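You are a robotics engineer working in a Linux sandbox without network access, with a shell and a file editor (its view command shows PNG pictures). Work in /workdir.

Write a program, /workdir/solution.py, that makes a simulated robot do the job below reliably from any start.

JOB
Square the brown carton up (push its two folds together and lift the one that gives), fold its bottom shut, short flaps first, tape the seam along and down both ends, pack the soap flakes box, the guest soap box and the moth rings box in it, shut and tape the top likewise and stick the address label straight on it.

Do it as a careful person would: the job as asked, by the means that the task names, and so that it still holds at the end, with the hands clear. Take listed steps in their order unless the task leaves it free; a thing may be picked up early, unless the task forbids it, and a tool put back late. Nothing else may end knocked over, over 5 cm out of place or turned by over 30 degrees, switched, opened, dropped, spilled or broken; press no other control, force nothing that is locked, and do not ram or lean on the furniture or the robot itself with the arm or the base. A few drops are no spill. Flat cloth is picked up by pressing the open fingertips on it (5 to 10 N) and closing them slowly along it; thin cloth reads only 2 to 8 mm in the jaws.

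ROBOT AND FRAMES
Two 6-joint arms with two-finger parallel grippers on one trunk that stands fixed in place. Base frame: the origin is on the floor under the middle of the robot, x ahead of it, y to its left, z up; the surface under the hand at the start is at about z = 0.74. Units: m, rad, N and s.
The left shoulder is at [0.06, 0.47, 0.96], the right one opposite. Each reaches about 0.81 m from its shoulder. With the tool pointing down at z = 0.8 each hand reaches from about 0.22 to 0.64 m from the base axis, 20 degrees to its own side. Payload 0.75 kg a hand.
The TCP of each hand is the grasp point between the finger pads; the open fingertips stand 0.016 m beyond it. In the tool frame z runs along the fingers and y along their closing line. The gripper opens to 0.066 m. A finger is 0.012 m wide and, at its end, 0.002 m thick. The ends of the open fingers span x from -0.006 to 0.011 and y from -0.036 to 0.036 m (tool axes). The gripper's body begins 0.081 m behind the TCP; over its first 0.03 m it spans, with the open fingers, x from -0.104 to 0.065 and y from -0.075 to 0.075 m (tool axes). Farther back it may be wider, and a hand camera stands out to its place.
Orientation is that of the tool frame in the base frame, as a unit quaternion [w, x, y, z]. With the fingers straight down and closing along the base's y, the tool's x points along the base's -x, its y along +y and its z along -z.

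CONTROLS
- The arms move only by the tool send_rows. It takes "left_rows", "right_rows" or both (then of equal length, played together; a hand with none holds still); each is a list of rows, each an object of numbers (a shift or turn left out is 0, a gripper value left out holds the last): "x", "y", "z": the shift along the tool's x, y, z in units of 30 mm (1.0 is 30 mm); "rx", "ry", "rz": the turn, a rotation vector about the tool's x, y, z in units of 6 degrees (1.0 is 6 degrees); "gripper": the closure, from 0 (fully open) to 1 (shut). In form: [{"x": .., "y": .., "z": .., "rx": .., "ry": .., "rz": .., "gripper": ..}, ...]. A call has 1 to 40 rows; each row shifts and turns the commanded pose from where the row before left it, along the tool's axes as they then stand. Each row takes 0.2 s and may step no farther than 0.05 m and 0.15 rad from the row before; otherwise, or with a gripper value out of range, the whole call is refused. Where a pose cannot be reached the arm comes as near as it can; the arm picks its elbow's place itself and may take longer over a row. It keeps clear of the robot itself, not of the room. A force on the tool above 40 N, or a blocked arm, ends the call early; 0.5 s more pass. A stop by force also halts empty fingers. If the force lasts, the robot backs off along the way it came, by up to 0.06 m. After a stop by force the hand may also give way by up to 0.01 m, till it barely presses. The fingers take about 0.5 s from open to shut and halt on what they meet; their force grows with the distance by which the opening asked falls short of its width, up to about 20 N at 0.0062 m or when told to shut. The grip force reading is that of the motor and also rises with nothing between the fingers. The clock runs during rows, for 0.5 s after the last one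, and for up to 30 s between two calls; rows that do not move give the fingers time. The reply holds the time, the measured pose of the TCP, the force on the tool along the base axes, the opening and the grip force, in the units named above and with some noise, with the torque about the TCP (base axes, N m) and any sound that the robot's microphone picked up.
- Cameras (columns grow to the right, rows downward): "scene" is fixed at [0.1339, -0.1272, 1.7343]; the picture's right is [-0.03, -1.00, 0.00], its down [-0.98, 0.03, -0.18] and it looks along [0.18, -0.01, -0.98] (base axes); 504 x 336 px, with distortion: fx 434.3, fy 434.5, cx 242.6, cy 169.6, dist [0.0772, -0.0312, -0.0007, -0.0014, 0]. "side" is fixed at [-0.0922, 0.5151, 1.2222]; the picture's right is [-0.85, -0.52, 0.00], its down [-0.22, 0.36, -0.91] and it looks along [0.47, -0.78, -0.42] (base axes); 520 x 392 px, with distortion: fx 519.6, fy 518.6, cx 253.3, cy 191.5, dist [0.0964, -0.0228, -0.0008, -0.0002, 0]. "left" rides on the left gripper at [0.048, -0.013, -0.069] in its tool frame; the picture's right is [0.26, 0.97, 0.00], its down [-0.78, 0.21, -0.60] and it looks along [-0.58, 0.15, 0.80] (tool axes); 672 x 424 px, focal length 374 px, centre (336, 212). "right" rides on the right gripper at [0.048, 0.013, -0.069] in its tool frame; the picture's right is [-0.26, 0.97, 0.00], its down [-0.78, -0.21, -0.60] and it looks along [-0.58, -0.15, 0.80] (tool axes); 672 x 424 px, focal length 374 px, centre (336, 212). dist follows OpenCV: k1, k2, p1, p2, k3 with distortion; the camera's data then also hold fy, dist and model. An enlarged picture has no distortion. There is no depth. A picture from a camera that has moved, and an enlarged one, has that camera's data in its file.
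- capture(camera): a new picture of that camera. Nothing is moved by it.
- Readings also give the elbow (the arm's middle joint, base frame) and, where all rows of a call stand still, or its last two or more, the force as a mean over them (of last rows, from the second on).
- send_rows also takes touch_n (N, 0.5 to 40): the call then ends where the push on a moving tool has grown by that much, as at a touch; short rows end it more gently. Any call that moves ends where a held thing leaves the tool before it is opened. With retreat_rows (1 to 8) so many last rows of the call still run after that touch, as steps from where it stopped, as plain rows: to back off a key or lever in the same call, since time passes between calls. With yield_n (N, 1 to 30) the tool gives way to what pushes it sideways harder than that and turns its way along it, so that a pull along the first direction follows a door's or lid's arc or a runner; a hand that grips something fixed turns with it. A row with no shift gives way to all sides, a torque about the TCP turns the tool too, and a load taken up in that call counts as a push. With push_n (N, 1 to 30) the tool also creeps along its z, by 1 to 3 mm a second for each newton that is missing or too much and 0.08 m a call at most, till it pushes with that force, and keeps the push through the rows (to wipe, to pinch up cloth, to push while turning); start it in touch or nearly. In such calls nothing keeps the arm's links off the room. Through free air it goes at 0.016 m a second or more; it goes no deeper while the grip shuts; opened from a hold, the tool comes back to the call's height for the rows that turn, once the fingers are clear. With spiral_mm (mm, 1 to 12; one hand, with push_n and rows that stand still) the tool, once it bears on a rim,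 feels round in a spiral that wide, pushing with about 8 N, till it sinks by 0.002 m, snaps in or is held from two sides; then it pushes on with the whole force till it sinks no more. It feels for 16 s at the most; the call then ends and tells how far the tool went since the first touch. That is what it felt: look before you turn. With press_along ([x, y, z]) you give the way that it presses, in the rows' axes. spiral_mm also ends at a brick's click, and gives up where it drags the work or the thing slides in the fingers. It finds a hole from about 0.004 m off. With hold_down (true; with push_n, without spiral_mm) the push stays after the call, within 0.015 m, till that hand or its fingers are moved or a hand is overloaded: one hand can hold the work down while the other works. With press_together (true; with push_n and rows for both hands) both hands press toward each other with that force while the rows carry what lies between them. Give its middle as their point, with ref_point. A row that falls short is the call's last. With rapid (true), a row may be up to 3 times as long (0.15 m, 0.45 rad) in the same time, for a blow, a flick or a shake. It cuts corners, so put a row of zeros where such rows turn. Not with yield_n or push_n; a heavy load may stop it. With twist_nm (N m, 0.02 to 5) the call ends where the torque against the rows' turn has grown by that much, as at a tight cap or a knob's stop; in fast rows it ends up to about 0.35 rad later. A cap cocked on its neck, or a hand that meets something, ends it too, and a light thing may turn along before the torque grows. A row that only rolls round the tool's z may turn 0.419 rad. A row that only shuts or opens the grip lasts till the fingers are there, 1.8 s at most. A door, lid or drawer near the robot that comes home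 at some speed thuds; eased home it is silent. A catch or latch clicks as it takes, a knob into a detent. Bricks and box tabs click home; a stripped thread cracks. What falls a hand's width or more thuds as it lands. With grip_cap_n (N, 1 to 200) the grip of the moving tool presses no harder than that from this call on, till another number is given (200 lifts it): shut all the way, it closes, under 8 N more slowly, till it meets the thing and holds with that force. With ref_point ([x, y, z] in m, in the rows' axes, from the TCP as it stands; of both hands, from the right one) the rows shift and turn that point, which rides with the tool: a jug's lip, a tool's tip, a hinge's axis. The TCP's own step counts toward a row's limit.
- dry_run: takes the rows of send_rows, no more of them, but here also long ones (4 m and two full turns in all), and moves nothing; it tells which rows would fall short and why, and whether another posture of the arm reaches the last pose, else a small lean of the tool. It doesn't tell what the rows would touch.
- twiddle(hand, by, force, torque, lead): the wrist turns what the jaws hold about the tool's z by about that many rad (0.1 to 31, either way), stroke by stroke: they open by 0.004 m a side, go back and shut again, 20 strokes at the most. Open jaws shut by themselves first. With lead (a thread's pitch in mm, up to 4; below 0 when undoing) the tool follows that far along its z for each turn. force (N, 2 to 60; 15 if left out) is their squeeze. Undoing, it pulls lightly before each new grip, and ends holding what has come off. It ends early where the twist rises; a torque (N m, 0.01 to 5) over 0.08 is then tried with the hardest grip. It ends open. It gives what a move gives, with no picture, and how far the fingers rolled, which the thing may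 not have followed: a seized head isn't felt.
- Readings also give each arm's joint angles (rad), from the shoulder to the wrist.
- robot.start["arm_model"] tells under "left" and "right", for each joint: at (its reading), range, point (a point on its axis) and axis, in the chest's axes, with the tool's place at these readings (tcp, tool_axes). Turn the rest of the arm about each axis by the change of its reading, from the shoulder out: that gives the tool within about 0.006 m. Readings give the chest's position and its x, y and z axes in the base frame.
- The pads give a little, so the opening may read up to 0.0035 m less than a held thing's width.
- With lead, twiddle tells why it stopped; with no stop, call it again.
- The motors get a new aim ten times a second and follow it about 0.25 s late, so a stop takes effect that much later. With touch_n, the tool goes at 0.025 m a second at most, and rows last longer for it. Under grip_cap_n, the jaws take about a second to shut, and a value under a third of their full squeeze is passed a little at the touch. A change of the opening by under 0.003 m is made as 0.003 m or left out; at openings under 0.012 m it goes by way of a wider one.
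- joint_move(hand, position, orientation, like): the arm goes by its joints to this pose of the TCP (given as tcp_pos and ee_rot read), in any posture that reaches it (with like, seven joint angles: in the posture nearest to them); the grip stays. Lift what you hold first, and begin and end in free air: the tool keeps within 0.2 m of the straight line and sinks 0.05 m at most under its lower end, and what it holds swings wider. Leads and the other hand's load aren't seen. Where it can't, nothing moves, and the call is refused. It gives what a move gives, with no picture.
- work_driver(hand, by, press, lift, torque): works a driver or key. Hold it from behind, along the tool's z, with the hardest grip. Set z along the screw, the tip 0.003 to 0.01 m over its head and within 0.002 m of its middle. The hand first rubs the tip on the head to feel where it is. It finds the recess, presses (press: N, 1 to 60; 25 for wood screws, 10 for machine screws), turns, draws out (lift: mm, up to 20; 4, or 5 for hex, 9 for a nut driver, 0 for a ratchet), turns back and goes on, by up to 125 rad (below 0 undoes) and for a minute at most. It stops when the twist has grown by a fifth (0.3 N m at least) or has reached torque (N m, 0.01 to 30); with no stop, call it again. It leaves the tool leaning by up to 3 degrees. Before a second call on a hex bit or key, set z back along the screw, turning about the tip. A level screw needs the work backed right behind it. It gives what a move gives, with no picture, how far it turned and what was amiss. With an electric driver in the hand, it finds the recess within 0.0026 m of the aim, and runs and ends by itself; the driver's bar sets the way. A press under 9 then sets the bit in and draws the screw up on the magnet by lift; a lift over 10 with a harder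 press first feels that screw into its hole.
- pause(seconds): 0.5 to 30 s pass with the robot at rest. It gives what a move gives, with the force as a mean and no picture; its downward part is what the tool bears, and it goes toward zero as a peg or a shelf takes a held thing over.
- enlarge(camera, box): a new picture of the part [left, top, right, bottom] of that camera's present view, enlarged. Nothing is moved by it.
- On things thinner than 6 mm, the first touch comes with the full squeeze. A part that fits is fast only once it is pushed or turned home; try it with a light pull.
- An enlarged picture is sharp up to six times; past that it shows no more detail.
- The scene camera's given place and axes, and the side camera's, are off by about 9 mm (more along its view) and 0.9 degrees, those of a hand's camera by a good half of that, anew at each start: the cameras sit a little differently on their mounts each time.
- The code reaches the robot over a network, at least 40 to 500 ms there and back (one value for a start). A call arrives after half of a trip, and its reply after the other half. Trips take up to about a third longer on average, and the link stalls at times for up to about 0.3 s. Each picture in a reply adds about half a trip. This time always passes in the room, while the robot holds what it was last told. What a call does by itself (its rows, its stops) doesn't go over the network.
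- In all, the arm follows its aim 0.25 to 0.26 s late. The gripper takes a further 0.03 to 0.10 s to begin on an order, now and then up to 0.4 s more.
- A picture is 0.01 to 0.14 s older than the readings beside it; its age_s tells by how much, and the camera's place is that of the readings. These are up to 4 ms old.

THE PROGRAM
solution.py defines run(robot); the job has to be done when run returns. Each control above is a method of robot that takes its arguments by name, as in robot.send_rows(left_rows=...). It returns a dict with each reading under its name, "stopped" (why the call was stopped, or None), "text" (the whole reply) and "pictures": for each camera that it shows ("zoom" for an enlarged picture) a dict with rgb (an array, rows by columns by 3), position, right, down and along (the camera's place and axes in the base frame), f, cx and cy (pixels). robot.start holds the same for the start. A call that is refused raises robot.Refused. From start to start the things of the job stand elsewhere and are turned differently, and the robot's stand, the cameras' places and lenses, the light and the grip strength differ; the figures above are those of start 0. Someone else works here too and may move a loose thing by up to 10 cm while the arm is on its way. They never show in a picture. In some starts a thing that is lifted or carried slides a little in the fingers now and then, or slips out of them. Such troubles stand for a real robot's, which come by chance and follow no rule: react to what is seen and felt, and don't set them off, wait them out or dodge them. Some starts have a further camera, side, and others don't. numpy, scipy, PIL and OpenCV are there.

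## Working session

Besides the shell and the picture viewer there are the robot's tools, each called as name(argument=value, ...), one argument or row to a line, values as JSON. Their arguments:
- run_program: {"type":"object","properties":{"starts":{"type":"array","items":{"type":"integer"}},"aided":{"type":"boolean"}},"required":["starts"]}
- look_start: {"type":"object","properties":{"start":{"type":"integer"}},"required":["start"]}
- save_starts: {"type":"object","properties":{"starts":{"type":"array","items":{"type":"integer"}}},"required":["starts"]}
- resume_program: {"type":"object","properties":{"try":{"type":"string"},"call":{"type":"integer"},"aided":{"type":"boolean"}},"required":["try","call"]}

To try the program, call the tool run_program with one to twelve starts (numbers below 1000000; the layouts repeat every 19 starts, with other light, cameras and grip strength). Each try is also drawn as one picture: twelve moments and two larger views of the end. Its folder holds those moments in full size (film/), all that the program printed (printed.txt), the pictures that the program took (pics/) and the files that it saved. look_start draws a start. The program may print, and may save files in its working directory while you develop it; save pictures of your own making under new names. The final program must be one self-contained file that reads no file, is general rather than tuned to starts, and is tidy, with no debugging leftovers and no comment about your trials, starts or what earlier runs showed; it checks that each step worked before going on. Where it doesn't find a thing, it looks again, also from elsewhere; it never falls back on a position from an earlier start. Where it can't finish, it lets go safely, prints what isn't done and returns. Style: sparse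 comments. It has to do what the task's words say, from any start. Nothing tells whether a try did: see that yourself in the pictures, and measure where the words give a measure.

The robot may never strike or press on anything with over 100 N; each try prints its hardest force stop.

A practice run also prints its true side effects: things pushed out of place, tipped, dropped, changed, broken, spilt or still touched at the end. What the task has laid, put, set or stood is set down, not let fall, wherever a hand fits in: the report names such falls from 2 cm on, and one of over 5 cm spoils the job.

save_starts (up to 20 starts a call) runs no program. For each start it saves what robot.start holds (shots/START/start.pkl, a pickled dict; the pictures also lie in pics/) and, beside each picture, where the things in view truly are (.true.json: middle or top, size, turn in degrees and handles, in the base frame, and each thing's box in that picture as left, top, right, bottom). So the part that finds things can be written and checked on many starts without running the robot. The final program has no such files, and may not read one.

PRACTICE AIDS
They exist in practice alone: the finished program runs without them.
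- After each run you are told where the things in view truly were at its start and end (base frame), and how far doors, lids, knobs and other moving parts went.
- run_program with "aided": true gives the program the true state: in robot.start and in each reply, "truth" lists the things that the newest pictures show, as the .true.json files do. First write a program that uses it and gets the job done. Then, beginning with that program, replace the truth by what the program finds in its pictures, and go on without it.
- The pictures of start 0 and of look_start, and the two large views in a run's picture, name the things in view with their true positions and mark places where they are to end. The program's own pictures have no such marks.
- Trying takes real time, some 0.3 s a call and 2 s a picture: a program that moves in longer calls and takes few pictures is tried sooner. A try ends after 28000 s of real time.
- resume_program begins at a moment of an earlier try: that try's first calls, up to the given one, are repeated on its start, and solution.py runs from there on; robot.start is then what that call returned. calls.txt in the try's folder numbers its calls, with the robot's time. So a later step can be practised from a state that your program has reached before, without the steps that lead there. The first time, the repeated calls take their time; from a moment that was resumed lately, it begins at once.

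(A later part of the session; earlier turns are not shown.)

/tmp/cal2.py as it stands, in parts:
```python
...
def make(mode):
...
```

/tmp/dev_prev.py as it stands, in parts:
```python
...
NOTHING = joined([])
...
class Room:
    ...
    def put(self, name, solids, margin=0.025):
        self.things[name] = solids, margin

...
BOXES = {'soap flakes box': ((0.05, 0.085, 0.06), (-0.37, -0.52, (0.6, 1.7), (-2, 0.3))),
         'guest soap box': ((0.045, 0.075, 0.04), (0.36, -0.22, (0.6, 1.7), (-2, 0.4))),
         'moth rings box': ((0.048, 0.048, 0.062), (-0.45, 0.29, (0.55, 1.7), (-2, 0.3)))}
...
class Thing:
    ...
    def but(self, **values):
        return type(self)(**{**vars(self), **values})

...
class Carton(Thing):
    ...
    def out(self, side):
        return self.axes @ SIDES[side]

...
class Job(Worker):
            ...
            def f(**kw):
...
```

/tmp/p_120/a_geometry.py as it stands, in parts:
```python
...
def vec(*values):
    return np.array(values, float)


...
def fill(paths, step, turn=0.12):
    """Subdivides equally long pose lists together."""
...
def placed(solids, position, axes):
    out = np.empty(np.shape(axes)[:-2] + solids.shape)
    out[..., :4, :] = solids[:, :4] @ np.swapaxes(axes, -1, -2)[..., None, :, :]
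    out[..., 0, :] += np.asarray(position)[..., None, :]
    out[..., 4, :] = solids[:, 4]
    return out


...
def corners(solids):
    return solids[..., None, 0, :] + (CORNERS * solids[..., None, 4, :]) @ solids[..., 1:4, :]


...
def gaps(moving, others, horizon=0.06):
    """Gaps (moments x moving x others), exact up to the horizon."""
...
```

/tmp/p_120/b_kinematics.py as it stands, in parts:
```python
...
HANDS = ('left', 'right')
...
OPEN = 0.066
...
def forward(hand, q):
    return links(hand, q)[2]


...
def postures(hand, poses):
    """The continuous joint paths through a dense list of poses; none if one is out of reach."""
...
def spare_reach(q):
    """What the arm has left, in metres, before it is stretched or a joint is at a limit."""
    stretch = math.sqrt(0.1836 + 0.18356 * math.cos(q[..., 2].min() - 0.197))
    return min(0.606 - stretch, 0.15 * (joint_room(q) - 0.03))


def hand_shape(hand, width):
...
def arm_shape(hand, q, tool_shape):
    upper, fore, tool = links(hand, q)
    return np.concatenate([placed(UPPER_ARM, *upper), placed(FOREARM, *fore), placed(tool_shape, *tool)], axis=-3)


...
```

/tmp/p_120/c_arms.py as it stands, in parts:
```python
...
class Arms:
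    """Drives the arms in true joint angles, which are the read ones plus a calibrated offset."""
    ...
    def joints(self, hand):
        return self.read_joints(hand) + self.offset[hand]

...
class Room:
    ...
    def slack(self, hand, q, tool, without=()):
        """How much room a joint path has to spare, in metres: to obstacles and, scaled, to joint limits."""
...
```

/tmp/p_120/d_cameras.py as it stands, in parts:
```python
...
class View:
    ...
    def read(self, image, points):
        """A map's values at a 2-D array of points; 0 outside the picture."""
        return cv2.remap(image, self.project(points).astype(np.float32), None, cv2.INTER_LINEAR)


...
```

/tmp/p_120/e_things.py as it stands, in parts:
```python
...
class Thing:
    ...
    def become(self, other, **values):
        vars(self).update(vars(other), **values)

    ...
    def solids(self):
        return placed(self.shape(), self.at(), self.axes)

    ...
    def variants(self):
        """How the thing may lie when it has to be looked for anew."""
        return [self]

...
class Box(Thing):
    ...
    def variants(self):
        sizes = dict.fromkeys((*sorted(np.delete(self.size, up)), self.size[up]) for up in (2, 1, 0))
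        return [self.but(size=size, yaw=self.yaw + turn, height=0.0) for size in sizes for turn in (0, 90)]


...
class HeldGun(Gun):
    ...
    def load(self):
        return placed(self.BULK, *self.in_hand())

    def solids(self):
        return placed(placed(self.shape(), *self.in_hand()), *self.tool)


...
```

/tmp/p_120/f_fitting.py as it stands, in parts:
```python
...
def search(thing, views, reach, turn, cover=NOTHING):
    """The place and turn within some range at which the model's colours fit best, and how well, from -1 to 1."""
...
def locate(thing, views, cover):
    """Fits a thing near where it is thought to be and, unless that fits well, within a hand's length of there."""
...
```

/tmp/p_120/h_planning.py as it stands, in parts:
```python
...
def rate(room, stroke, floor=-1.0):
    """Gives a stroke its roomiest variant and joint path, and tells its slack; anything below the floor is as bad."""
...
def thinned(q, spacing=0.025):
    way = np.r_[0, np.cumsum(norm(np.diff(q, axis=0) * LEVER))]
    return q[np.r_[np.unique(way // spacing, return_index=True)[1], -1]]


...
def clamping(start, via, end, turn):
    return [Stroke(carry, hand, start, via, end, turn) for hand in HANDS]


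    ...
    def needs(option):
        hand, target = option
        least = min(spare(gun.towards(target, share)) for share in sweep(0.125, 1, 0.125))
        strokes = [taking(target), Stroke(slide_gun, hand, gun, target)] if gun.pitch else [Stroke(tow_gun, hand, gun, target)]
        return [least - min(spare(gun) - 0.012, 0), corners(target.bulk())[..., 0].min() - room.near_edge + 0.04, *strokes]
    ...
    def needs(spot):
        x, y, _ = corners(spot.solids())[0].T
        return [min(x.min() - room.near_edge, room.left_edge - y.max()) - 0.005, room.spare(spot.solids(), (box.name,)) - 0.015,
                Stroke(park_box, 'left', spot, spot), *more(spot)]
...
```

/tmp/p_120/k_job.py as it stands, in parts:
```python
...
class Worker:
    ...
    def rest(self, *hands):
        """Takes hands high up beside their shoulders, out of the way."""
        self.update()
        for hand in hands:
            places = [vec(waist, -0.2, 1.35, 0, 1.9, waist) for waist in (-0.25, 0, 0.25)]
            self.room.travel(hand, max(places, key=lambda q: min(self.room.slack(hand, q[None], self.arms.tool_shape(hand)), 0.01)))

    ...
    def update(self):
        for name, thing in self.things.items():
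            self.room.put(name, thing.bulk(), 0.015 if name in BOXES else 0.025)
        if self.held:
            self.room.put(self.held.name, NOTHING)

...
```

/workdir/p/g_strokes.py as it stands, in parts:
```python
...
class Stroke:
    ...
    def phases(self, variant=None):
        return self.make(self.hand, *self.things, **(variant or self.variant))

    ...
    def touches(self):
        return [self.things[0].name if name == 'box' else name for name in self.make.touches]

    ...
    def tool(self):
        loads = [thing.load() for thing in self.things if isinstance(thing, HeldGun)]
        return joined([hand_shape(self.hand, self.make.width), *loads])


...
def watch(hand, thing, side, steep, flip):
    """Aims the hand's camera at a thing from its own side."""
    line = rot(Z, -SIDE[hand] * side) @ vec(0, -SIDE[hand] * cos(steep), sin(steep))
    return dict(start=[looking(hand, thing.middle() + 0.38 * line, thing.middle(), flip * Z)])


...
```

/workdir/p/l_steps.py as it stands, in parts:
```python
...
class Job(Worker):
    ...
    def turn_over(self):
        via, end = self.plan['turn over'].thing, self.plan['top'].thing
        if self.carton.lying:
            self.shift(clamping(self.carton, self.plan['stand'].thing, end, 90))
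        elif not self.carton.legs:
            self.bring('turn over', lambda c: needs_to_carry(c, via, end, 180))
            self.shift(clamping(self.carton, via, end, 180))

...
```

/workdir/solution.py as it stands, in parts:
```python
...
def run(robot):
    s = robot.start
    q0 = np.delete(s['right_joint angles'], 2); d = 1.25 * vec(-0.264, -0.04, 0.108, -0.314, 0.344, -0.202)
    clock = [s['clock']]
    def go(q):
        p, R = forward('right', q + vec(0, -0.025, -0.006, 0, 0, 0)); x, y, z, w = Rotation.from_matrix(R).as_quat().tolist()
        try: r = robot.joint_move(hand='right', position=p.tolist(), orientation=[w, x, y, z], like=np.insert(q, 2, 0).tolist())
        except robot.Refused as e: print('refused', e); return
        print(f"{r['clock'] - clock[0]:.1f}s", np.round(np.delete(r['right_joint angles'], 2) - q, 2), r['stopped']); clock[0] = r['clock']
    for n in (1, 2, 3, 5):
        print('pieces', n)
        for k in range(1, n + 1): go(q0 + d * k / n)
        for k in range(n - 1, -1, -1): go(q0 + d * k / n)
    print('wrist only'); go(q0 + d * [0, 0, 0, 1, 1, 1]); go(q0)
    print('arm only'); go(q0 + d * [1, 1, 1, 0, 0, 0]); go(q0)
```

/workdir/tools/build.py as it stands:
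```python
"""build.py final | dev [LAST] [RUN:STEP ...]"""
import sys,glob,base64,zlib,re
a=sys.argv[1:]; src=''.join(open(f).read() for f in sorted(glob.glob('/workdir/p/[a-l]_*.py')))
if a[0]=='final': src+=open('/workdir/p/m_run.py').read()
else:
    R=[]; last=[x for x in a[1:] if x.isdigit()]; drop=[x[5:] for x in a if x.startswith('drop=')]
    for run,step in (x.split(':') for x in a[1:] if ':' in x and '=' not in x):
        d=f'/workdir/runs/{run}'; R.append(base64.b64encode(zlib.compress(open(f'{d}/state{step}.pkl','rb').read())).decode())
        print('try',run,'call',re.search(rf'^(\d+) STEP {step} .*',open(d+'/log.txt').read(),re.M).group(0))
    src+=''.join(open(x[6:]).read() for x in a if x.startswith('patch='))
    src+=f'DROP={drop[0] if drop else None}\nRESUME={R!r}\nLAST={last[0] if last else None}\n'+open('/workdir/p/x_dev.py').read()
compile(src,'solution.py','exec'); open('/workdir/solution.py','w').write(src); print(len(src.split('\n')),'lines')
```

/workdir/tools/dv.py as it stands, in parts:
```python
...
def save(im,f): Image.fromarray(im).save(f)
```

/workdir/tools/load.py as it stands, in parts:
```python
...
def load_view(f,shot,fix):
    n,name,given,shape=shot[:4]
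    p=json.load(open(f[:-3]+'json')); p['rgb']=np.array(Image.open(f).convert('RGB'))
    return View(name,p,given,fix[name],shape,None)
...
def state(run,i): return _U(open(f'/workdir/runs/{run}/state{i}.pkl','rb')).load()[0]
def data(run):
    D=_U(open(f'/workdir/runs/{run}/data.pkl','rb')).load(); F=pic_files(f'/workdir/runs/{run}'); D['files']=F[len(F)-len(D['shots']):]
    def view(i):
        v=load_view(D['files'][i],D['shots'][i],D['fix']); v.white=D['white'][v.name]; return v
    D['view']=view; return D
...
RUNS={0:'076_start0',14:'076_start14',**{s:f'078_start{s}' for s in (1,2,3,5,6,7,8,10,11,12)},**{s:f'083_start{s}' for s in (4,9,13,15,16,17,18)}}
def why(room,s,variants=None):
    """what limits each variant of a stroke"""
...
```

resume_program(
  try="123_start153",
  call=254,
)

```text
start 153: the program ran to its end; ended at 402 s after 26 calls; force stops 0; side effects: none; picture: runs/128_start153/film.png
truly, at the start (base frame, m): brown carton middle [0.424, -0.168, 0.742], turned -107.0 degrees; soap flakes box middle [0.466, 0.095, 0.77], turned -91.0 degrees; brown carton inside top [0.384, -0.156, 0.818], turned -107.0 degrees; guest soap box middle [0.436, 0.196, 0.76], turned -29.0 degrees; moth rings box middle [0.283, 0.086, 0.771], turned -85.0 degrees; address label middle [0.601, 0.123, 0.815], turned -106.0 degrees; brown carton back bottom flap middle [0.298, -0.287, 0.751], turned to 0.0 degrees (shut 90.0, open 0.0); brown carton back wall middle [0.381, -0.312, 0.751], turned to 178.0 degrees (shut 90.0, open 0.0); brown carton left bottom flap middle [0.354, -0.115, 0.748], turned to 0.0 degrees (shut 90.0, open 0.0); brown carton front bottom flap middle [0.342, -0.143, 0.742], turned to 0.0 degrees (shut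 90.0, open 0.0); brown carton left wall middle [0.433, -0.139, 0.748], turned to 2.0 degrees (shut 90.0, open 0.0); brown carton right bottom flap middle [0.293, -0.317, 0.744], turned to -0.0 degrees (shut 90.0, open 0.0); brown carton right wall middle [0.372, -0.341, 0.744], turned to 2.0 degrees (shut 90.0, open 0.0); brown carton back top flap middle [0.464, -0.337, 0.751], turned to 0.0 degrees (shut 90.0, open 0.0); brown carton left top flap middle [0.512, -0.163, 0.748], turned to 0.0 degrees (shut 90.0, open 0.0); brown carton front top flap middle [0.507, -0.193, 0.742], turned to 0.0 degrees (shut 90.0, open 0.0)
truly, at the end (base frame, m): brown carton middle [0.424, -0.168, 0.742], turned -107.0 degrees; soap flakes box middle [0.46, 0.396, 0.77], turned -135.0 degrees; brown carton inside top [0.384, -0.156, 0.818], turned -107.0 degrees; guest soap box middle [0.429, 0.298, 0.76], turned -90.0 degrees; moth rings box middle [0.364, 0.447, 0.771], turned -91.0 degrees; address label middle [0.601, 0.123, 0.815], turned -106.0 degrees; label feeder middle [0.626, 0.116, 0.777], turned -106.0 degrees
truly, parts that move: brown carton back bottom flap turns from 90 (shut) to 0 (open) degrees: 0 at the start, 0 to 0 on the way, 0 at the end; brown carton back wall turns from 90 (shut) to 0 (open) degrees: 178 at the start, 178 to 178 on the way, 178 at the end; brown carton left bottom flap turns from 90 (shut) to 0 (open) degrees: 0 at the start, 0 to 0 on the way, 0 at the end; brown carton front bottom flap turns from 90 (shut) to 0 (open) degrees: 0 at the start, 0 to 0 on the way, 0 at the end; brown carton left wall turns from 90 (shut) to 0 (open) degrees: 2 at the start, 2 to 2 on the way, 2 at the end; brown carton right bottom flap turns from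 90 (shut) to 0 (open) degrees: -0 at the start, -0 to -0 on the way, -0 at the end; brown carton right wall turns from 90 (shut) to 0 (open) degrees: 2 at the start, 2 to 2 on the way, 2 at the end; brown carton back top flap turns from 90 (shut) to 0 (open) degrees: 0 at the start, 0 to 0 on the way, 0 at the end
pieces 1
1.3s [ 0.    0.04 -0.01  0.01 -0.01 -0.01] None
1.3s [-0.   -0.01  0.    0.    0.01 -0.  ] None
pieces 2
1.2s [ 0.    0.04 -0.01  0.07 -0.01 -0.07] None
1.0s [ 0.    0.04 -0.01  0.02 -0.01 -0.02] None
1.0s [-0.    0.03 -0.   -0.04  0.01  0.04] None
1.1s [-0.   -0.01  0.01 -0.01  0.01  0.01] None
pieces 3
1.0s [ 0.    0.02 -0.01 -0.   -0.01  0.01] None
0.9s [ 0.    0.04 -0.01  0.01 -0.01 -0.01] None
1.0s [ 0.    0.04 -0.01  0.01 -0.01 -0.01] None
1.0s [ 0.    0.03  0.01  0.02  0.01 -0.02] None
1.0s [-0.    0.01  0.01  0.01  0.01 -0.02] None
1.0s [-0.   -0.02  0.01 -0.    0.01 -0.  ] None
pieces 5
0.8s [ 0.    0.   -0.01 -0.06 -0.01  0.07] None
1.0s [ 0.    0.02 -0.01  0.03 -0.01 -0.02] None
0.9s [ 0.    0.03 -0.01  0.02 -0.01 -0.01] None
0.9s [ 0.    0.04 -0.01 -0.01 -0.01  0.02] None
0.9s [ 0.01  0.04 -0.01  0.02 -0.01 -0.01] None
0.9s [-0.    0.03  0.   -0.    0.01 -0.  ] None
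0.9s [-0.01  0.03  0.01 -0.04  0.01  0.03] None
1.0s [-0.    0.01  0.01 -0.03  0.01  0.02] None
0.9s [-0.   -0.01  0.01 -0.02  0.01  0.02] None
0.9s [-0.   -0.01 -0.    0.03  0.   -0.04] None
wrist only
1.3s [-0.   -0.01  0.01  0.02 -0.01 -0.01] None
1.3s [-0.   -0.01  0.01 -0.01  0.01  0.01] None
arm only
1.2s [ 0.    0.04 -0.01  0.02  0.   -0.01] None
1.1s [-0.   -0.01  0.01 -0.01 -0.    0.01] None
```

```bash
cd /workdir; sed -i 's/d = 1.25 \* vec(-0.264, -0.04,/d = 1.1 * vec(-0.264, -0.2,/; s/for n in (1, 2, 3, 5)/for n in (5, 3, 2, 1)/; s/for k in range(n - 1, -1, -1): go(q0 + d \* k \/ n)/go(q0 + d * 0.5); go(q0)/' solution.py; tail -8 solution.py
```

```text
        except robot.Refused as e: print('refused', e); return
        print(f"{r['clock'] - clock[0]:.1f}s", np.round(np.delete(r['right_joint angles'], 2) - q, 2), r['stopped']); clock[0] = r['clock']
    for n in (5, 3, 2, 1):
        print('pieces', n)
        for k in range(1, n + 1): go(q0 + d * k / n)
        go(q0 + d * 0.5); go(q0)
    print('wrist only'); go(q0 + d * [0, 0, 0, 1, 1, 1]); go(q0)
    print('arm only'); go(q0 + d * [1, 1, 1, 0, 0, 0]); go(q0)
```

resume_program(
  try="123_start153",
  call=254,
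)

```text
start 153: the program ran to its end; ended at 399 s after 23 calls; force stops 0; side effects: none; picture: runs/129_start153/film.png
truly, at the start (base frame, m): brown carton middle [0.424, -0.168, 0.742], turned -107.0 degrees; soap flakes box middle [0.466, 0.095, 0.77], turned -91.0 degrees; brown carton inside top [0.384, -0.156, 0.818], turned -107.0 degrees; guest soap box middle [0.436, 0.196, 0.76], turned -29.0 degrees; moth rings box middle [0.283, 0.086, 0.771], turned -85.0 degrees; address label middle [0.601, 0.123, 0.815], turned -106.0 degrees; brown carton back bottom flap middle [0.298, -0.287, 0.751], turned to 0.0 degrees (shut 90.0, open 0.0); brown carton back wall middle [0.381, -0.312, 0.751], turned to 178.0 degrees (shut 90.0, open 0.0); brown carton left bottom flap middle [0.354, -0.115, 0.748], turned to 0.0 degrees (shut 90.0, open 0.0); brown carton front bottom flap middle [0.342, -0.143, 0.742], turned to 0.0 degrees (shut 90.0, open 0.0); brown carton left wall middle [0.433, -0.139, 0.748], turned to 2.0 degrees (shut 90.0, open 0.0); brown carton right bottom flap middle [0.293, -0.317, 0.744], turned to -0.0 degrees (shut 90.0, open 0.0); brown carton right wall middle [0.372, -0.341, 0.744], turned to 2.0 degrees (shut 90.0, open 0.0); brown carton back top flap middle [0.464, -0.337, 0.751], turned to 0.0 degrees (shut 90.0, open 0.0); brown carton left top flap middle [0.512, -0.163, 0.748], turned to 0.0 degrees (shut 90.0, open 0.0); brown carton front top flap middle [0.507, -0.193, 0.742], turned to 0.0 degrees (shut 90.0, open 0.0)
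truly, at the end (base frame, m): brown carton middle [0.424, -0.168, 0.742], turned -107.0 degrees; soap flakes box middle [0.46, 0.396, 0.77], turned -135.0 degrees; brown carton inside top [0.384, -0.156, 0.818], turned -107.0 degrees; guest soap box middle [0.429, 0.298, 0.76], turned -90.0 degrees; moth rings box middle [0.364, 0.447, 0.771], turned -91.0 degrees; address label middle [0.601, 0.123, 0.815], turned -106.0 degrees; label feeder middle [0.626, 0.116, 0.777], turned -106.0 degrees
truly, parts that move: brown carton back bottom flap turns from 90 (shut) to 0 (open) degrees: 0 at the start, 0 to 0 on the way, 0 at the end; brown carton back wall turns from 90 (shut) to 0 (open) degrees: 178 at the start, 178 to 178 on the way, 178 at the end; brown carton left bottom flap turns from 90 (shut) to 0 (open) degrees: 0 at the start, 0 to 0 on the way, 0 at the end; brown carton front bottom flap turns from 90 (shut) to 0 (open) degrees: 0 at the start, 0 to 0 on the way, 0 at the end; brown carton left wall turns from 90 (shut) to 0 (open) degrees: 2 at the start, 2 to 2 on the way, 2 at the end; brown carton right bottom flap turns from 90 (shut) to 0 (open) degrees: -0 at the start, -0 to -0 on the way, -0 at the end; brown carton right wall turns from 90 (shut) to 0 (open) degrees: 2 at the start, 2 to 2 on the way, 2 at the end; brown carton back top flap turns from 90 (shut) to 0 (open) degrees: 0 at the start, 0 to 0 on the way, 0 at the end
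pieces 5
0.9s [ 0.    0.04 -0.02  0.03 -0.01 -0.02] None
0.9s [ 0.    0.04 -0.01  0.   -0.    0.  ] None
1.0s [ 0.    0.04 -0.01  0.03 -0.01 -0.03] None
0.8s [ 0.    0.04 -0.01  0.05 -0.   -0.04] None
0.9s [ 0.    0.04 -0.01  0.01 -0.    0.  ] None
1.1s [-0.   -0.02  0.01 -0.09  0.01  0.08] None
1.0s [-0.   -0.02  0.01 -0.02  0.01  0.02] None
pieces 3
0.9s [ 0.    0.04 -0.02  0.01 -0.01 -0.01] None
1.0s [ 0.    0.03 -0.01  0.01 -0.01 -0.  ] None
0.9s [ 0.    0.03 -0.01 -0.02 -0.01  0.03] None
1.0s [-0.   -0.02  0.01 -0.09  0.01  0.08] None
1.0s [-0.   -0.02  0.01  0.    0.01 -0.01] None
pieces 2
1.0s [ 0.    0.04 -0.02  0.01 -0.01 -0.01] None
1.1s [ 0.    0.03 -0.01  0.01 -0.01  0.  ] None
1.0s [-0.   -0.01  0.   -0.04  0.01  0.04] None
1.0s [-0.   -0.02  0.01 -0.    0.01 -0.01] None
pieces 1
1.2s [ 0.    0.03 -0.01 -0.02 -0.    0.03] None
1.1s [-0.   -0.02  0.01 -0.01  0.01  0.  ] None
1.0s [-0.   -0.02  0.01 -0.02  0.01  0.01] None
wrist only
1.2s [ 0.   -0.01  0.01  0.   -0.01  0.  ] None
1.3s [-0.   -0.01  0.01 -0.04  0.01  0.04] None
arm only
1.1s [ 0.    0.03 -0.01 -0.02  0.    0.02] None
1.1s [-0.   -0.02  0.01  0.01  0.   -0.01] None
```

```bash
cd /workdir; cat > /tmp/pw.py <<'E'

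_swing = Arms.swing
def swing(self, hand, q):
    q0 = self.joints(hand); t0 = self.last['clock']; ok = _swing(self, hand, q)
    print('SW', hand[0], np.round(q0, 2), np.round(q - q0, 2), np.round(self.joints(hand) - q, 2), '' if ok else self.last['stopped'])
    return ok
Arms.swing = swing
def square(self):
    b = self.things['guest soap box']
    for dx, dy in ((0, 0), (-0.005, 0.002), (-0.02, 0.02), (0.02, -0.02)):
        self.rest(*HANDS); self.watch(b.but(x=b.x + dx, y=b.y + dy)); print('at', np.round(self.arms.aim['right'], 2))
        try: self.rest(*HANDS)
        except Trouble as e: print(e)
Job.square = square
E
python tools/build.py dev 0 patch=/tmp/pw.py 125_start153:2
```

```text
try 125_start153 call 150 STEP 2 square the carton up clock 258 real 246 MB 398
2827 lines
```

resume_program(
  try="125_start153",
  call=150,
)

```text
start 153: the program ran to its end; ended at 345 s after 26 calls; force stops 0; side effects: none; picture: runs/130_start153/film.png
truly, at the start (base frame, m): brown carton middle [0.424, -0.168, 0.742], turned -107.0 degrees; soap flakes box middle [0.466, 0.095, 0.77], turned -91.0 degrees; brown carton inside top [0.384, -0.156, 0.818], turned -107.0 degrees; guest soap box middle [0.436, 0.196, 0.76], turned -29.0 degrees; moth rings box middle [0.283, 0.086, 0.771], turned -85.0 degrees; address label middle [0.601, 0.123, 0.815], turned -106.0 degrees; brown carton back bottom flap middle [0.298, -0.287, 0.751], turned to 0.0 degrees (shut 90.0, open 0.0); brown carton back wall middle [0.381, -0.312, 0.751], turned to 178.0 degrees (shut 90.0, open 0.0); brown carton left bottom flap middle [0.354, -0.115, 0.748], turned to 0.0 degrees (shut 90.0, open 0.0); brown carton front bottom flap middle [0.342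, -0.143, 0.742], turned to 0.0 degrees (shut 90.0, open 0.0); brown carton left wall middle [0.433, -0.139, 0.748], turned to 2.0 degrees (shut 90.0, open 0.0); brown carton right bottom flap middle [0.293, -0.317, 0.744], turned to -0.0 degrees (shut 90.0, open 0.0); brown carton right wall middle [0.372, -0.341, 0.744], turned to 2.0 degrees (shut 90.0, open 0.0); brown carton back top flap middle [0.464, -0.337, 0.751], turned to 0.0 degrees (shut 90.0, open 0.0); brown carton left top flap middle [0.512, -0.163, 0.748], turned to 0.0 degrees (shut 90.0, open 0.0); brown carton front top flap middle [0.507, -0.193, 0.742], turned to 0.0 degrees (shut 90.0, open 0.0)
truly, at the end (base frame, m): soap flakes box middle [0.457, 0.394, 0.77], turned -135.0 degrees; brown carton inside top [0.384, -0.156, 0.818], turned -107.0 degrees; guest soap box middle [0.434, 0.296, 0.76], turned -90.0 degrees; moth rings box middle [0.361, 0.445, 0.771], turned -90.0 degrees; address label middle [0.601, 0.123, 0.815], turned -106.0 degrees
truly, parts that move: brown carton back bottom flap turns from 90 (shut) to 0 (open) degrees: 0 at the start, 0 to 0 on the way, 0 at the end; brown carton back wall turns from 90 (shut) to 0 (open) degrees: 178 at the start, 178 to 178 on the way, 178 at the end; brown carton left bottom flap turns from 90 (shut) to 0 (open) degrees: 0 at the start, 0 to 0 on the way, 0 at the end; brown carton front bottom flap turns from 90 (shut) to 0 (open) degrees: 0 at the start, 0 to 0 on the way, 0 at the end; brown carton left wall turns from 90 (shut) to 0 (open) degrees: 2 at the start, 2 to 2 on the way, 2 at the end; brown carton right bottom flap turns from 90 (shut) to 0 (open) degrees: -0 at the start, -0 to -0 on the way, -0 at the end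; brown carton right wall turns from 90 (shut) to 0 (open) degrees: 2 at the start, 2 to 2 on the way, 2 at the end; brown carton back top flap turns from 90 (shut) to 0 (open) degrees: 0 at the start, 0 to 0 on the way, 0 at the end
156 to watch at [0.8  0.76 1.22 1.71 0.77 0.93]
162 to watch at [0.8  0.75 1.23 1.72 0.76 0.92]
168 to watch at [0.85 0.76 1.21 1.74 0.72 0.92]
174 to watch at [0.74 0.76 1.22 1.68 0.81 0.94]
finished | call 176 real 51 MB 86
```

```bash
cd /workdir; cat tools/load.py | head -40; ls runs/124_start155/pics; python - <<'E'
from PIL import Image
import glob
fs=sorted(glob.glob('/workdir/runs/124_start155/pics/*.png'))
ims=[Image.open(f).convert('RGB') for f in fs]
ims=[im.resize((im.width*440//im.height,440)) for im in ims]
W=Image.new('RGB',(sum(i.width for i in ims),440)); x=0
for im in ims: W.paste(im,(x,0)); x+=im.width
W.save('/workdir/view/a.png')
E
```

```text
import pickle,glob,json,sys,time
from PIL import Image
exec(''.join(open(f).read() for f in sorted(glob.glob('/workdir/p/[a-j]_*.py'))))
np.set_printoptions(precision=3,suppress=True,linewidth=200)
def pic_files(d): return sorted((f for f in glob.glob(f'{d}/pics/*.png') if not f.split('/')[-1].startswith('000_')),key=lambda f:int(f.split('/')[-1].split('_')[0]))
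def load_view(f,shot,fix):
    n,name,given,shape=shot[:4]
    p=json.load(open(f[:-3]+'json')); p['rgb']=np.array(Image.open(f).convert('RGB'))
    return View(name,p,given,fix[name],shape,None)
def load_survey(s):
    d=sorted(glob.glob(f'/workdir/runs/*_start{s}/survey.pkl'))[-1][:-11]; shots,fix,cloud,truth=pickle.load(open(d+'/survey.pkl','rb'))
    V=[load_view(f,x,fix) for f,x in zip(pic_files(d),shots)]
    for n in fix:
        w=table_tint([v for v in V if v.name==n])
        for v in V:
            if v.name==n: v.white=w
    return V,fix,cloud,truth
def sheet(ims,cols,out='/workdir/view/a.png',scale=1):
    h=max(i.shape[0] for i in ims); w=max(i.shape[1] for i in ims); M=np.zeros((h*-(-len(ims)//cols),w*cols,3),np.uint8)
    for k,i in enumerate(ims):
        if i.ndim==2: i=np.dstack([i]*3)
        M[k//cols*h:k//cols*h+i.shape[0],k%cols*w:k%cols*w+i.shape[1]]=i
    Image.fromarray(cv2.resize(M,None,fx=scale,fy=scale,interpolation=cv2.INTER_AREA)).save(out)
def draw(view,*things,colour=(0,255,0)):
    im=view.rgb.copy()
    for t in things:
        e=Edges(t,view,0.006)
        for p,sil in zip(view.project(e.points),e.outer): cv2.circle(im,tuple(int(round(a)) for a in p),0,colour if sil else (255,255,0),-1)
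    return im
def load_things(s):
    T,leaflet,edges,fix=pickle.load(open(f'/workdir/shots/{s}/things.pkl','rb'))
    return {n:globals()[c](**v) for n,(c,v) in T.items()},leaflet,edges,fix
def make_room(s):
    exec(open('/workdir/tools/dry.py').read(),D:={})
    things,leaflet,edges,fix=load_things(s); arms=Arms(D['Fake'](globals(),s)); room=Room(arms)
    for h in HANDS: arms.offset[h]=fix[h][6:]
    room.near_edge,room.left_edge=edges; room.put('leaflet',leaflet)
    for n in('label feeder','tape gun'): room.put(n,things[n].bulk())
    return room,things
exec(''.join(open(f).read() for f in sorted(glob.glob('/workdir/p/[k-l]_*.py'))))
268_scene.json
268_scene.png
269_left.json
269_left.png
270_right.json
270_right.png
```

View /workdir/view/a.png

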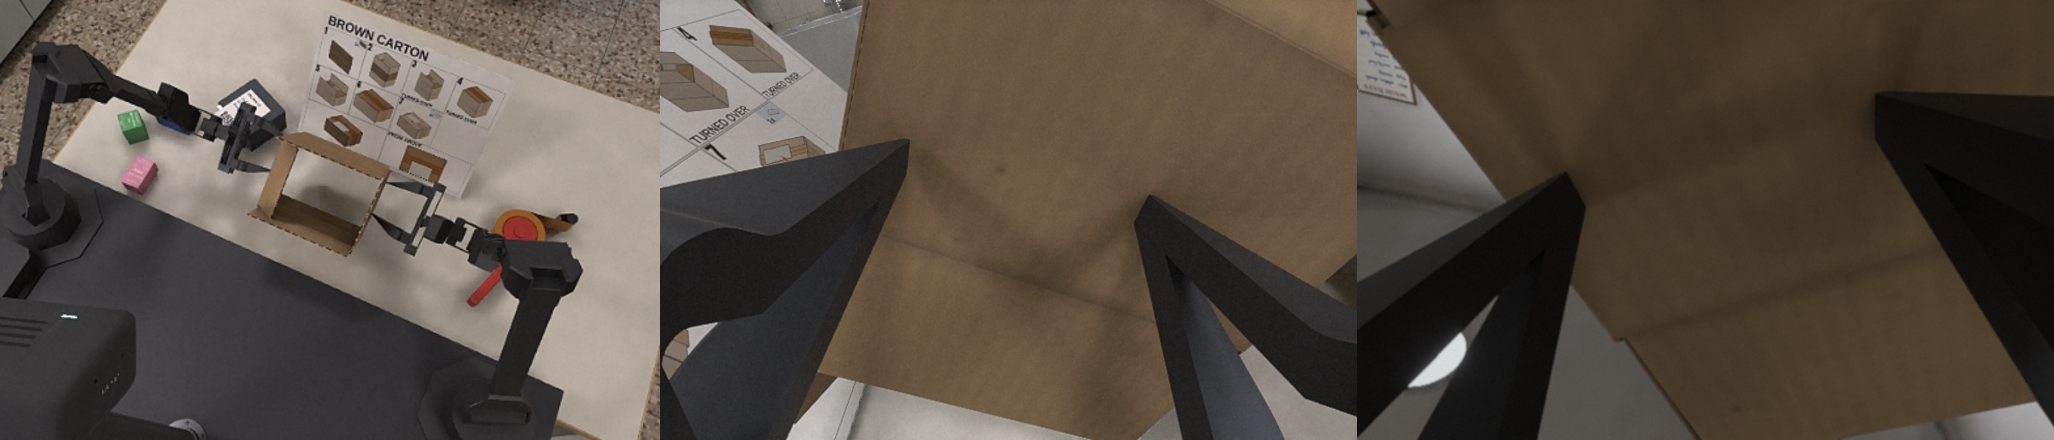

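```bash
cd /workdir; sed -n 40,80p tools/load.py; sed -n 146,160p p/g_strokes.py; cat > /tmp/t1.py <<'E'
exec(open('/workdir/tools/load.py').read())
job=state('125_start155',3)
job=job[0] if isinstance(job,tuple) else job
room=job.room; f=job.things['label feeder']; print('feeder',f.x,f.y,f.yaw, corners(f.solids())[1][:,:2].round(3).tolist())
q=vec(0.524,0.567,2.101,2.061,1.311,-0.143)+job.arms.offset['left']; print(job.arms.offset['left'], forward('left',q))
sh=arm_shape('left',q[None],hand_shape('left',OPEN))
print(gaps(sh,f.solids())[0].T*1000)
print(corners(sh[0])[7][:,:].round(3))
for k in ('square','stand','bottom'): t=job.plan[k].thing; print(k,t.x,t.y,t.yaw,job.plan[k].slack)
c=job.carton
for s in clamping(c,job.plan['stand'].thing,job.plan['bottom'].thing,90):
    for v in s.make.variants[:30]:
        ph=s.phases(v); poses=[p for x in ph.values() for p in x]
        for q in postures(s.hand,fill({s.hand:poses},0.04,0.3)[s.hand]):
            q-=2*np.pi*np.round((q.max(0)+q.min(0))/(4*np.pi))
            if s.hand=='left' and v['twist']==-18 and spare_reach(q)>-0.02: print(v,len(q),len(thinned(q)),'slack %.1f'%(1000*room.slack(s.hand,thinned(q),s.tool(),s.touches())),'feeder gap %.1f'%(1000*gaps(arm_shape(s.hand,q,s.tool()),f.solids()).min()))
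E
OMP_NUM_THREADS=1 python /tmp/t1.py 2>&1 | tail -40
```

```text
exec(''.join(open(f).read() for f in sorted(glob.glob('/workdir/p/[k-l]_*.py'))))
class _U(pickle.Unpickler):
    def persistent_load(s,k): return None if k=='*' else globals()[k]
def state(run,i): return _U(open(f'/workdir/runs/{run}/state{i}.pkl','rb')).load()[0]
def data(run):
    D=_U(open(f'/workdir/runs/{run}/data.pkl','rb')).load(); F=pic_files(f'/workdir/runs/{run}'); D['files']=F[len(F)-len(D['shots']):]
    def view(i):
        v=load_view(D['files'][i],D['shots'][i],D['fix']); v.white=D['white'][v.name]; return v
    D['view']=view; return D
def low(room,needs): return [(n.make.__name__+n.hand[0] if isinstance(n,Stroke) else i, round(1000*v)) for i,n in enumerate(needs) if (v:=(rate(room,n) if isinstance(n,Stroke) else room.spare(n,('carton',)) if isinstance(n,np.ndarray) else n))<0.01]
def tips(D,a,b,hands=HANDS):
    """true fingertip middle after calls a..b"""
    for n,tag,k,r,heard in D['trace']:
        if a<=n<=b and k!='pause':
            out=[]
            for h in hands:
                A=Arms.__new__(Arms); A.last=r; p,R=forward(h,A.read_joints(h)+D['fix'][h][6:])
                out+=[h[0].upper(),((p+R@vec(.0035,0,.016))*1000).round(1),'y',R[:,1].round(2),'F',np.round(r[h+'_wrist_force'])]
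            print(n,tag,*out,*heard)
def topview(sets,scale=450):
    """sets: [(solids,colour)]; picture: up=+x, left=+y"""
    im=np.full((int(.7*scale),int(1.4*scale),3),255,np.uint8)
    for S,col in sets:
        for P in corners(S):
            P=P[P[:,2]<9]; cv2.polylines(im,[cv2.convexHull(np.column_stack([(0.6-P[:,1])*scale,(0.8-P[:,0])*scale]).astype(np.int32))],True,col,1)
    return im
RUNS={0:'076_start0',14:'076_start14',**{s:f'078_start{s}' for s in (1,2,3,5,6,7,8,10,11,12)},**{s:f'083_start{s}' for s in (4,9,13,15,16,17,18)}}
def why(room,s,variants=None):
    """what limits each variant of a stroke"""
    h=s.hand; tool=s.tool()
    for v in variants or s.make.variants:
        ph=s.phases(v); poses=[p for x in ph.values() for p in x]; P=postures(h,fill({h:poses},0.04,0.3)[h])
        if not P: print(v,'out of reach')
        for q in P:
            q-=2*np.pi*np.round((q.max(0)+q.min(0))/(4*np.pi)); read=q-room.arms.offset[h]
            if spare_reach(read)<-0.03: continue
            out={n:(room.clearance(h,q,tool,S)[0].min()-m+0.015) for n,(S,m) in room.things.items() if len(S) and n not in (*s.touches(),'table','platform')}
            g=gaps(arm_shape(h,read,tool[:17])[:,2:],PLATFORM)
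            out.update(reach=spare_reach(read),platgap=g.min(),table=corners(arm_shape(h,q,tool[:5]))[...,2].min()-TABLE,apart=s.kept_apart(ph))
            print(v,{k:round(x*1e3) for k,x in out.items() if x<0.014},'at %d/%d part %d'%(g.min((1,2)).argmin(),len(q),g.min((0,2)).argmin()+2))
        off, turn = off + 0.003, swing * angle / 100
        point = c.at(-0.1035 + 0.06 * sin(angle) - off * cos(angle), -0.05 - 0.06 * cos(angle) - off * sin(angle), 0.1)
        return tip_at(point, frame_x(c.axes @ vec(cos(turn), sin(turn), -dip), -sign * Z))
    return dict(start=[pose(0, 0.07)], near=[pose(0, 0.008)], fold=[pose(angle) for angle in sweep(0, 100, 8)],
                away=[pose(angle, 0.006) for angle in sweep(90, 10, 20)] + [pose(0, 0.06)])


def carried(start, via, end, turn, share, up=0.0):
    """The middle of the carton's walls and its attitude on its way to via, rolled toward the robot there, and on to the end."""
    place, roll = start.towards(via, min(share, 1)).towards(end, max(share - 2, 0)), -turn * np.clip(share - 1, 0, 1)
    middle = 0.078 * Z if start.lying else -HEIGHT / 2 * Z
    lowest = ((corners(start.shape()) - middle) @ rot(X, roll)[2]).min()
    return vec(place.x, place.y, place.z - lowest + up), place.axes @ rot(X, roll), middle


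feeder 0.471994609189366 0.24252711422726875 -115.53203853707781 [[0.476, 0.306], [0.476, 0.306], [0.572, 0.26], [0.572, 0.26], [0.425, 0.199], [0.425, 0.199], [0.521, 0.154], [0.521, 0.154]]
[-0.005  0.004 -0.002 -0.006  0.015  0.046] (array([0.367, 0.097, 0.91 ]), array([[-0.488, -0.873,  0.019],
       [-0.019, -0.011, -1.   ],
       [ 0.873, -0.488, -0.011]]))
[[60.    60.    60.    60.    60.    60.    60.     6.821 49.883 60.    60.    60.    60.    60.    60.    60.    60.    60.    60.    60.    60.   ]
 [60.    60.    60.    60.    60.    60.    60.    11.411 60.    60.    60.    60.    60.    60.    60.    60.    60.    60.    60.    60.    60.   ]]
[[0.434 0.224 0.832]
 [0.435 0.184 0.831]
 [0.396 0.224 0.81 ]
 [0.397 0.184 0.81 ]
 [0.41  0.223 0.875]
 [0.411 0.183 0.874]
 [0.372 0.223 0.853]
 [0.373 0.183 0.853]]
square 0.346 -0.030000000000000013 -84.0 0.005014834654287953
stand 0.3405 -0.02500000000000003 -90.0 0.011643744527015495
bottom 0.335 -0.020000000000000014 -90.0 0.0149
{'twist': -18, 'tilt': 7, 'sign': 1} 27 26 slack 11.8 feeder gap 21.8
{'twist': -18, 'tilt': 7, 'sign': -1} 27 24 slack -6.8 feeder gap 3.2
{'twist': -18, 'tilt': 0, 'sign': 1} 27 25 slack 0.8 feeder gap 10.8
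{'twist': -18, 'tilt': 0, 'sign': -1} 27 25 slack -12.1 feeder gap -2.1
{'twist': -18, 'tilt': 14, 'sign': 1} 27 26 slack 20.4 feeder gap 30.4
{'twist': -18, 'tilt': 14, 'sign': -1} 27 26 slack -6.8 feeder gap 3.2
```

```bash
cd /workdir; cat > /tmp/t1.py <<'E'
exec(open('/workdir/tools/load.py').read())
job=state('125_start155',3)
room=job.room; f=job.things['label feeder']; c=job.carton
q=vec(0.524,0.567,2.101,2.061,1.311,-0.143)+job.arms.offset['left']; p,R=forward('left',q)
s=clamping(c,job.plan['stand'].thing,job.plan['bottom'].thing,90)[0]; s.variant=dict(twist=-18,tilt=7,sign=1,squeeze=-0.0085)
for P,Q in s['go']:
    print(P, Q[:,0], 'gap %.0f'%(1e3*gaps(placed(s.tool(),P,Q)[None],f.solids()).min()))
print(p,R[:,0])
# plans on all layouts: model gap of the carrying hands to the neighbours
for l,run in sorted(RUNS.items()):
    job=state(run,2); room=job.room; out=[]
    job.update()
    for n in BOXES: room.put(n,NOTHING)
    for k in ('stand','turn over'):
        for s in job.plan[k].needs[1:]:
            rate(room,s); sh=arm_shape(s.hand,s.path,s.tool())
            out.append(f"{k[0]}{s.hand[0]} {s.slack*1e3:.0f}:"+'/'.join('%.0f'%(1e3*gaps(sh,room.things[n][0]).min()) for n in ('label feeder','tape gun','leaflet')))
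    print(l,*out,sep='  ')
E
OMP_NUM_THREADS=1 python /tmp/t1.py 2>&1 | tail -40
```

```text
[0.324 0.099 0.859] [0.995 0.098 0.   ] gap 55
[0.328 0.095 0.859] [0.999 0.049 0.   ] gap 50
[0.332 0.09  0.859] [1. 0. 0.] gap 42
[0.336 0.09  0.879] [ 0.985  0.    -0.174] gap 48
[0.34  0.09  0.896] [ 0.94   0.    -0.342] gap 58
[0.343 0.09  0.909] [ 0.866  0.    -0.5  ] gap 60
[0.347 0.09  0.917] [ 0.766  0.    -0.643] gap 60
[0.35 0.09 0.92] [ 0.643  0.    -0.766] gap 60
[0.353 0.09  0.919] [ 0.5    0.    -0.866] gap 60
[0.355 0.09  0.912] [ 0.342  0.    -0.94 ] gap 60
[0.357 0.09  0.901] [ 0.174  0.    -0.985] gap 60
[0.358 0.09  0.886] [ 0.  0. -1.] gap 42
[0.355 0.093 0.886] [ 0.  0. -1.] gap 42
[0.352 0.095 0.886] [ 0.  0. -1.] gap 42
[0.367 0.097 0.91 ] [-0.488 -0.019  0.873]
Traceback (most recent call last):
  File "/tmp/t1.py", line 16, in <module>
    rate(room,s); sh=arm_shape(s.hand,s.path,s.tool())
    ~~~~^^^^^^^^
  File "<string>", line 1691, in rate
AttributeError: 'Stroke' object has no attribute 'enough'
```

```bash
cd /workdir; cat > /tmp/t1.py <<'E'
exec(open('/workdir/tools/load.py').read())
job=state('125_start155',3); D=data('125_start155')
shot=[s for s in D['shots'] if s[1]=='scene'][0]
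def V(n):
    v=load_view(f'/workdir/runs/123_start155/pics/{n}_zoom.png',shot,D['fix']); v.white=D['white']['scene']; return v
c=job.carton
for n,g in ((189,c.but(wall=2,left=0)),(200,c.but(wall=2,left=0)),(206,c.but(wall=2,left=0)),(229,c.but(wall=90,left=0)),(243,c),(255,c)):
    f=locate(g,[V(n)],NOTHING); t=f.thing; print(n,'%.3f %.3f %.1f w%.0f share %.2f'%(t.x,t.y,t.yaw,t.wall,f.share))
room=job.room
for n,x,y,yaw in (('soap flakes box',.425,.396,1),('guest soap box',.254,.395,90),('moth rings box',.353,.469,-135)): job.things[n].become(job.things[n],x=x,y=y,yaw=yaw)
job.update()
for s in clamping(t,job.plan['stand'].thing,job.plan['bottom'].thing,90):
    print(s.hand, rate(room,s), s.variant)
    why(room,s,[v for v in s.make.variants if v['twist']==-18])
E
OMP_NUM_THREADS=1 python /tmp/t1.py 2>&1 | tail -40
```

```text
189 0.316 -0.054 -81.0 w2 share 0.68
200 0.344 -0.038 -83.9 w2 share 0.82
206 0.344 -0.038 -83.7 w2 share 0.89
229 0.356 -0.029 -83.1 w91 share 0.57
243 0.375 -0.011 -87.4 w83 share 0.51
255 0.374 -0.010 -87.5 w83 share 0.69
left -0.006206558744037298 {'twist': -18, 'tilt': 7, 'sign': -1}
{'twist': -18, 'tilt': 7, 'sign': 1} {'label feeder': -8} at 9/27 part 7
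{'twist': -18, 'tilt': 7, 'sign': -1} {'label feeder': -6, 'soap flakes box': 7} at 0/27 part 2
{'twist': -18, 'tilt': 0, 'sign': 1} {'label feeder': -8, 'soap flakes box': 11} at 9/27 part 7
{'twist': -18, 'tilt': 0, 'sign': -1} {'label feeder': -12, 'soap flakes box': 7, 'table': -2} at 0/27 part 2
{'twist': -18, 'tilt': 14, 'sign': 1} {'label feeder': -8} at 9/27 part 7
{'twist': -18, 'tilt': 14, 'sign': -1} {'label feeder': -6, 'soap flakes box': 7} at 0/27 part 2
right 0.014539604978142408 {'twist': -18, 'tilt': 7, 'sign': -1}
{'twist': -18, 'tilt': 7, 'sign': 1} {'tape gun': 10} at 0/27 part 2
{'twist': -18, 'tilt': 7, 'sign': -1} {} at 9/27 part 7
{'twist': -18, 'tilt': 0, 'sign': 1} {'tape gun': 7, 'table': -2} at 0/27 part 2
{'twist': -18, 'tilt': 0, 'sign': -1} {} at 9/27 part 7
{'twist': -18, 'tilt': 14, 'sign': 1} {'tape gun': 10} at 0/27 part 2
{'twist': -18, 'tilt': 14, 'sign': -1} {} at 9/27 part 7
```

```bash
cd /workdir; ls -d runs/1[01]*_start* | tr '\n' ' '; python - <<'E'
import glob,re,os
for f in sorted(glob.glob('/workdir/runs/*/log.txt'),key=os.path.getmtime)[-120:]:
    t=open(f).read()
    m=re.search(r'LOOK#\d+ carton \S+ w2 .*?-> (\S+) w2[^\n]*\n(?:(?!LOOK).*\n)*?\d+ LOOK#\d+ carton \S+ w90.*\n(?:(?!LOOK).*\n)*?\d+ LOOK#\d+ carton \S+ w84.*?-> (\S+) .*\n\d+ STEP 3.*\n(?:(?!READY).*\n)*?\d+ READY carry left (\{.*?\}) (-?\d+) carry right \{.*?\} (-?\d+)',t)
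    if m:
        a,b=eval(m[1]),eval(m[2]); print(f.split('/')[-2][-6:],f'{b[0]-a[0]},{b[1]-a[1]}',m[4],m[5],end=' | ')
E
```

```text
runs/100_start82 runs/100_start83 runs/100_start84 runs/100_start85 runs/100_start86 runs/100_start87 runs/100_start88 runs/100_start89 runs/100_start90 runs/100_start91 runs/101_start85 runs/101_start92 runs/101_start93 runs/101_start94 runs/101_start95 runs/101_start96 runs/101_start97 runs/101_start98 runs/102_start98 runs/103_start98 runs/104_start98 runs/105_start98 runs/106_start121 runs/106_start122 runs/106_start123 runs/106_start124 runs/106_start125 runs/106_start126 runs/106_start127 runs/106_start128 runs/106_start129 runs/106_start130 runs/107_start124 runs/107_start126 runs/108_start124 runs/109_start98 runs/110_start126 runs/111_start98 runs/112_start85 runs/113_start85 runs/114_start85 runs/115_start85 runs/116_start131 runs/116_start132 runs/116_start133 runs/116_start134 runs/116_start135 runs/116_start136 runs/116_start137 runs/116_start138 runs/116_start139 runs/116_start143 runs/117_start133 runs/118_start133 runs/119_start93 tart12 -113,160 15 15 | start9 -24,51 15 15 | start1 -66,161 15 15 | start0 -19,110 15 15 | tart14 10,45 14 15 | start6 -29,40 15 15 | start1 -65,149 15 15 | start2 -26,76 15 13 | start8 -60,116 15 15 | tart11 -119,-37 15 15 | tart10 -71,116 15 15 | start7 -90,238 15 15 | start5 38,62 15 15 | start3 23,43 14 15 | tart12 -115,162 15 15 | tart17 -8,26 8 15 | start4 -11,69 15 15 | tart26 -76,309 15 15 | tart30 -119,-34 15 15 | tart15 -87,67 15 15 | tart16 14,42 15 15 | tart18 -95,52 7 15 | start9 -20,33 15 15 | tart31 -122,167 15 15 | tart36 -18,89 13 15 | tart33 -48,47 15 15 | tart50 -126,165 15 15 | tart19 -29,105 15 15 | tart32 -75,278 15 15 | tart22 24,36 13 13 | tart49 -119,-29 15 15 | tart35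 4,45 15 15 | tart28 -18,52 15 15 | tart64 -79,308 15 15 | tart61 1,12 15 15 | tart28 -19,44 15 15 | tart59 -37,141 15 15 | tart63 -26,57 15 15 | tart57 -34,105 15 15 | tart62 40,61 14 15 | tart20 -63,153 15 15 | tart67 -66,118 15 15 | tart71 -50,46 15 15 | tart70 -68,276 15 15 | tart64 -77,308 15 15 | tart69 -85,72 15 12 | tart73 14,44 15 15 | tart74 -11,89 10 15 | tart67 -70,119 15 15 | tart68 -116,-35 15 15 | tart78 -37,145 15 15 | tart80 -10,69 15 15 | tart68 -113,-37 15 15 | tart79 25,25 13 12 | tart77 -65,155 15 15 | tart76 -33,110 15 15 | tart75 -111,59 15 15 | tart72 -84,62 15 15 | tart81 45,58 14 15 | tart65 -67,97 15 15 | tart85 -19,47 15 15 | tart92 6,49 15 15 | tart94 -136,56 15 15 | tart97 -35,143 15 15 | tart96 -62,158 15 15 | tart95 -32,99 15 15 | tart93 -13,89 10 15 | tart98 24,28 13 13 | art135 -38,148 15 15 | art136 26,33 13 13 | art134 -53,159 11 15 | art131 -12,92 11 15 | art137 -16,77 15 15 | art143 -78,118 15 15 | art138 69,75 -4 15 | art139 -52,42 15 15 | art133 -34,117 15 15 | art132 -139,57 15 15 | art153 -37,89 15 15 | art155 28,38 13 15 | 
```

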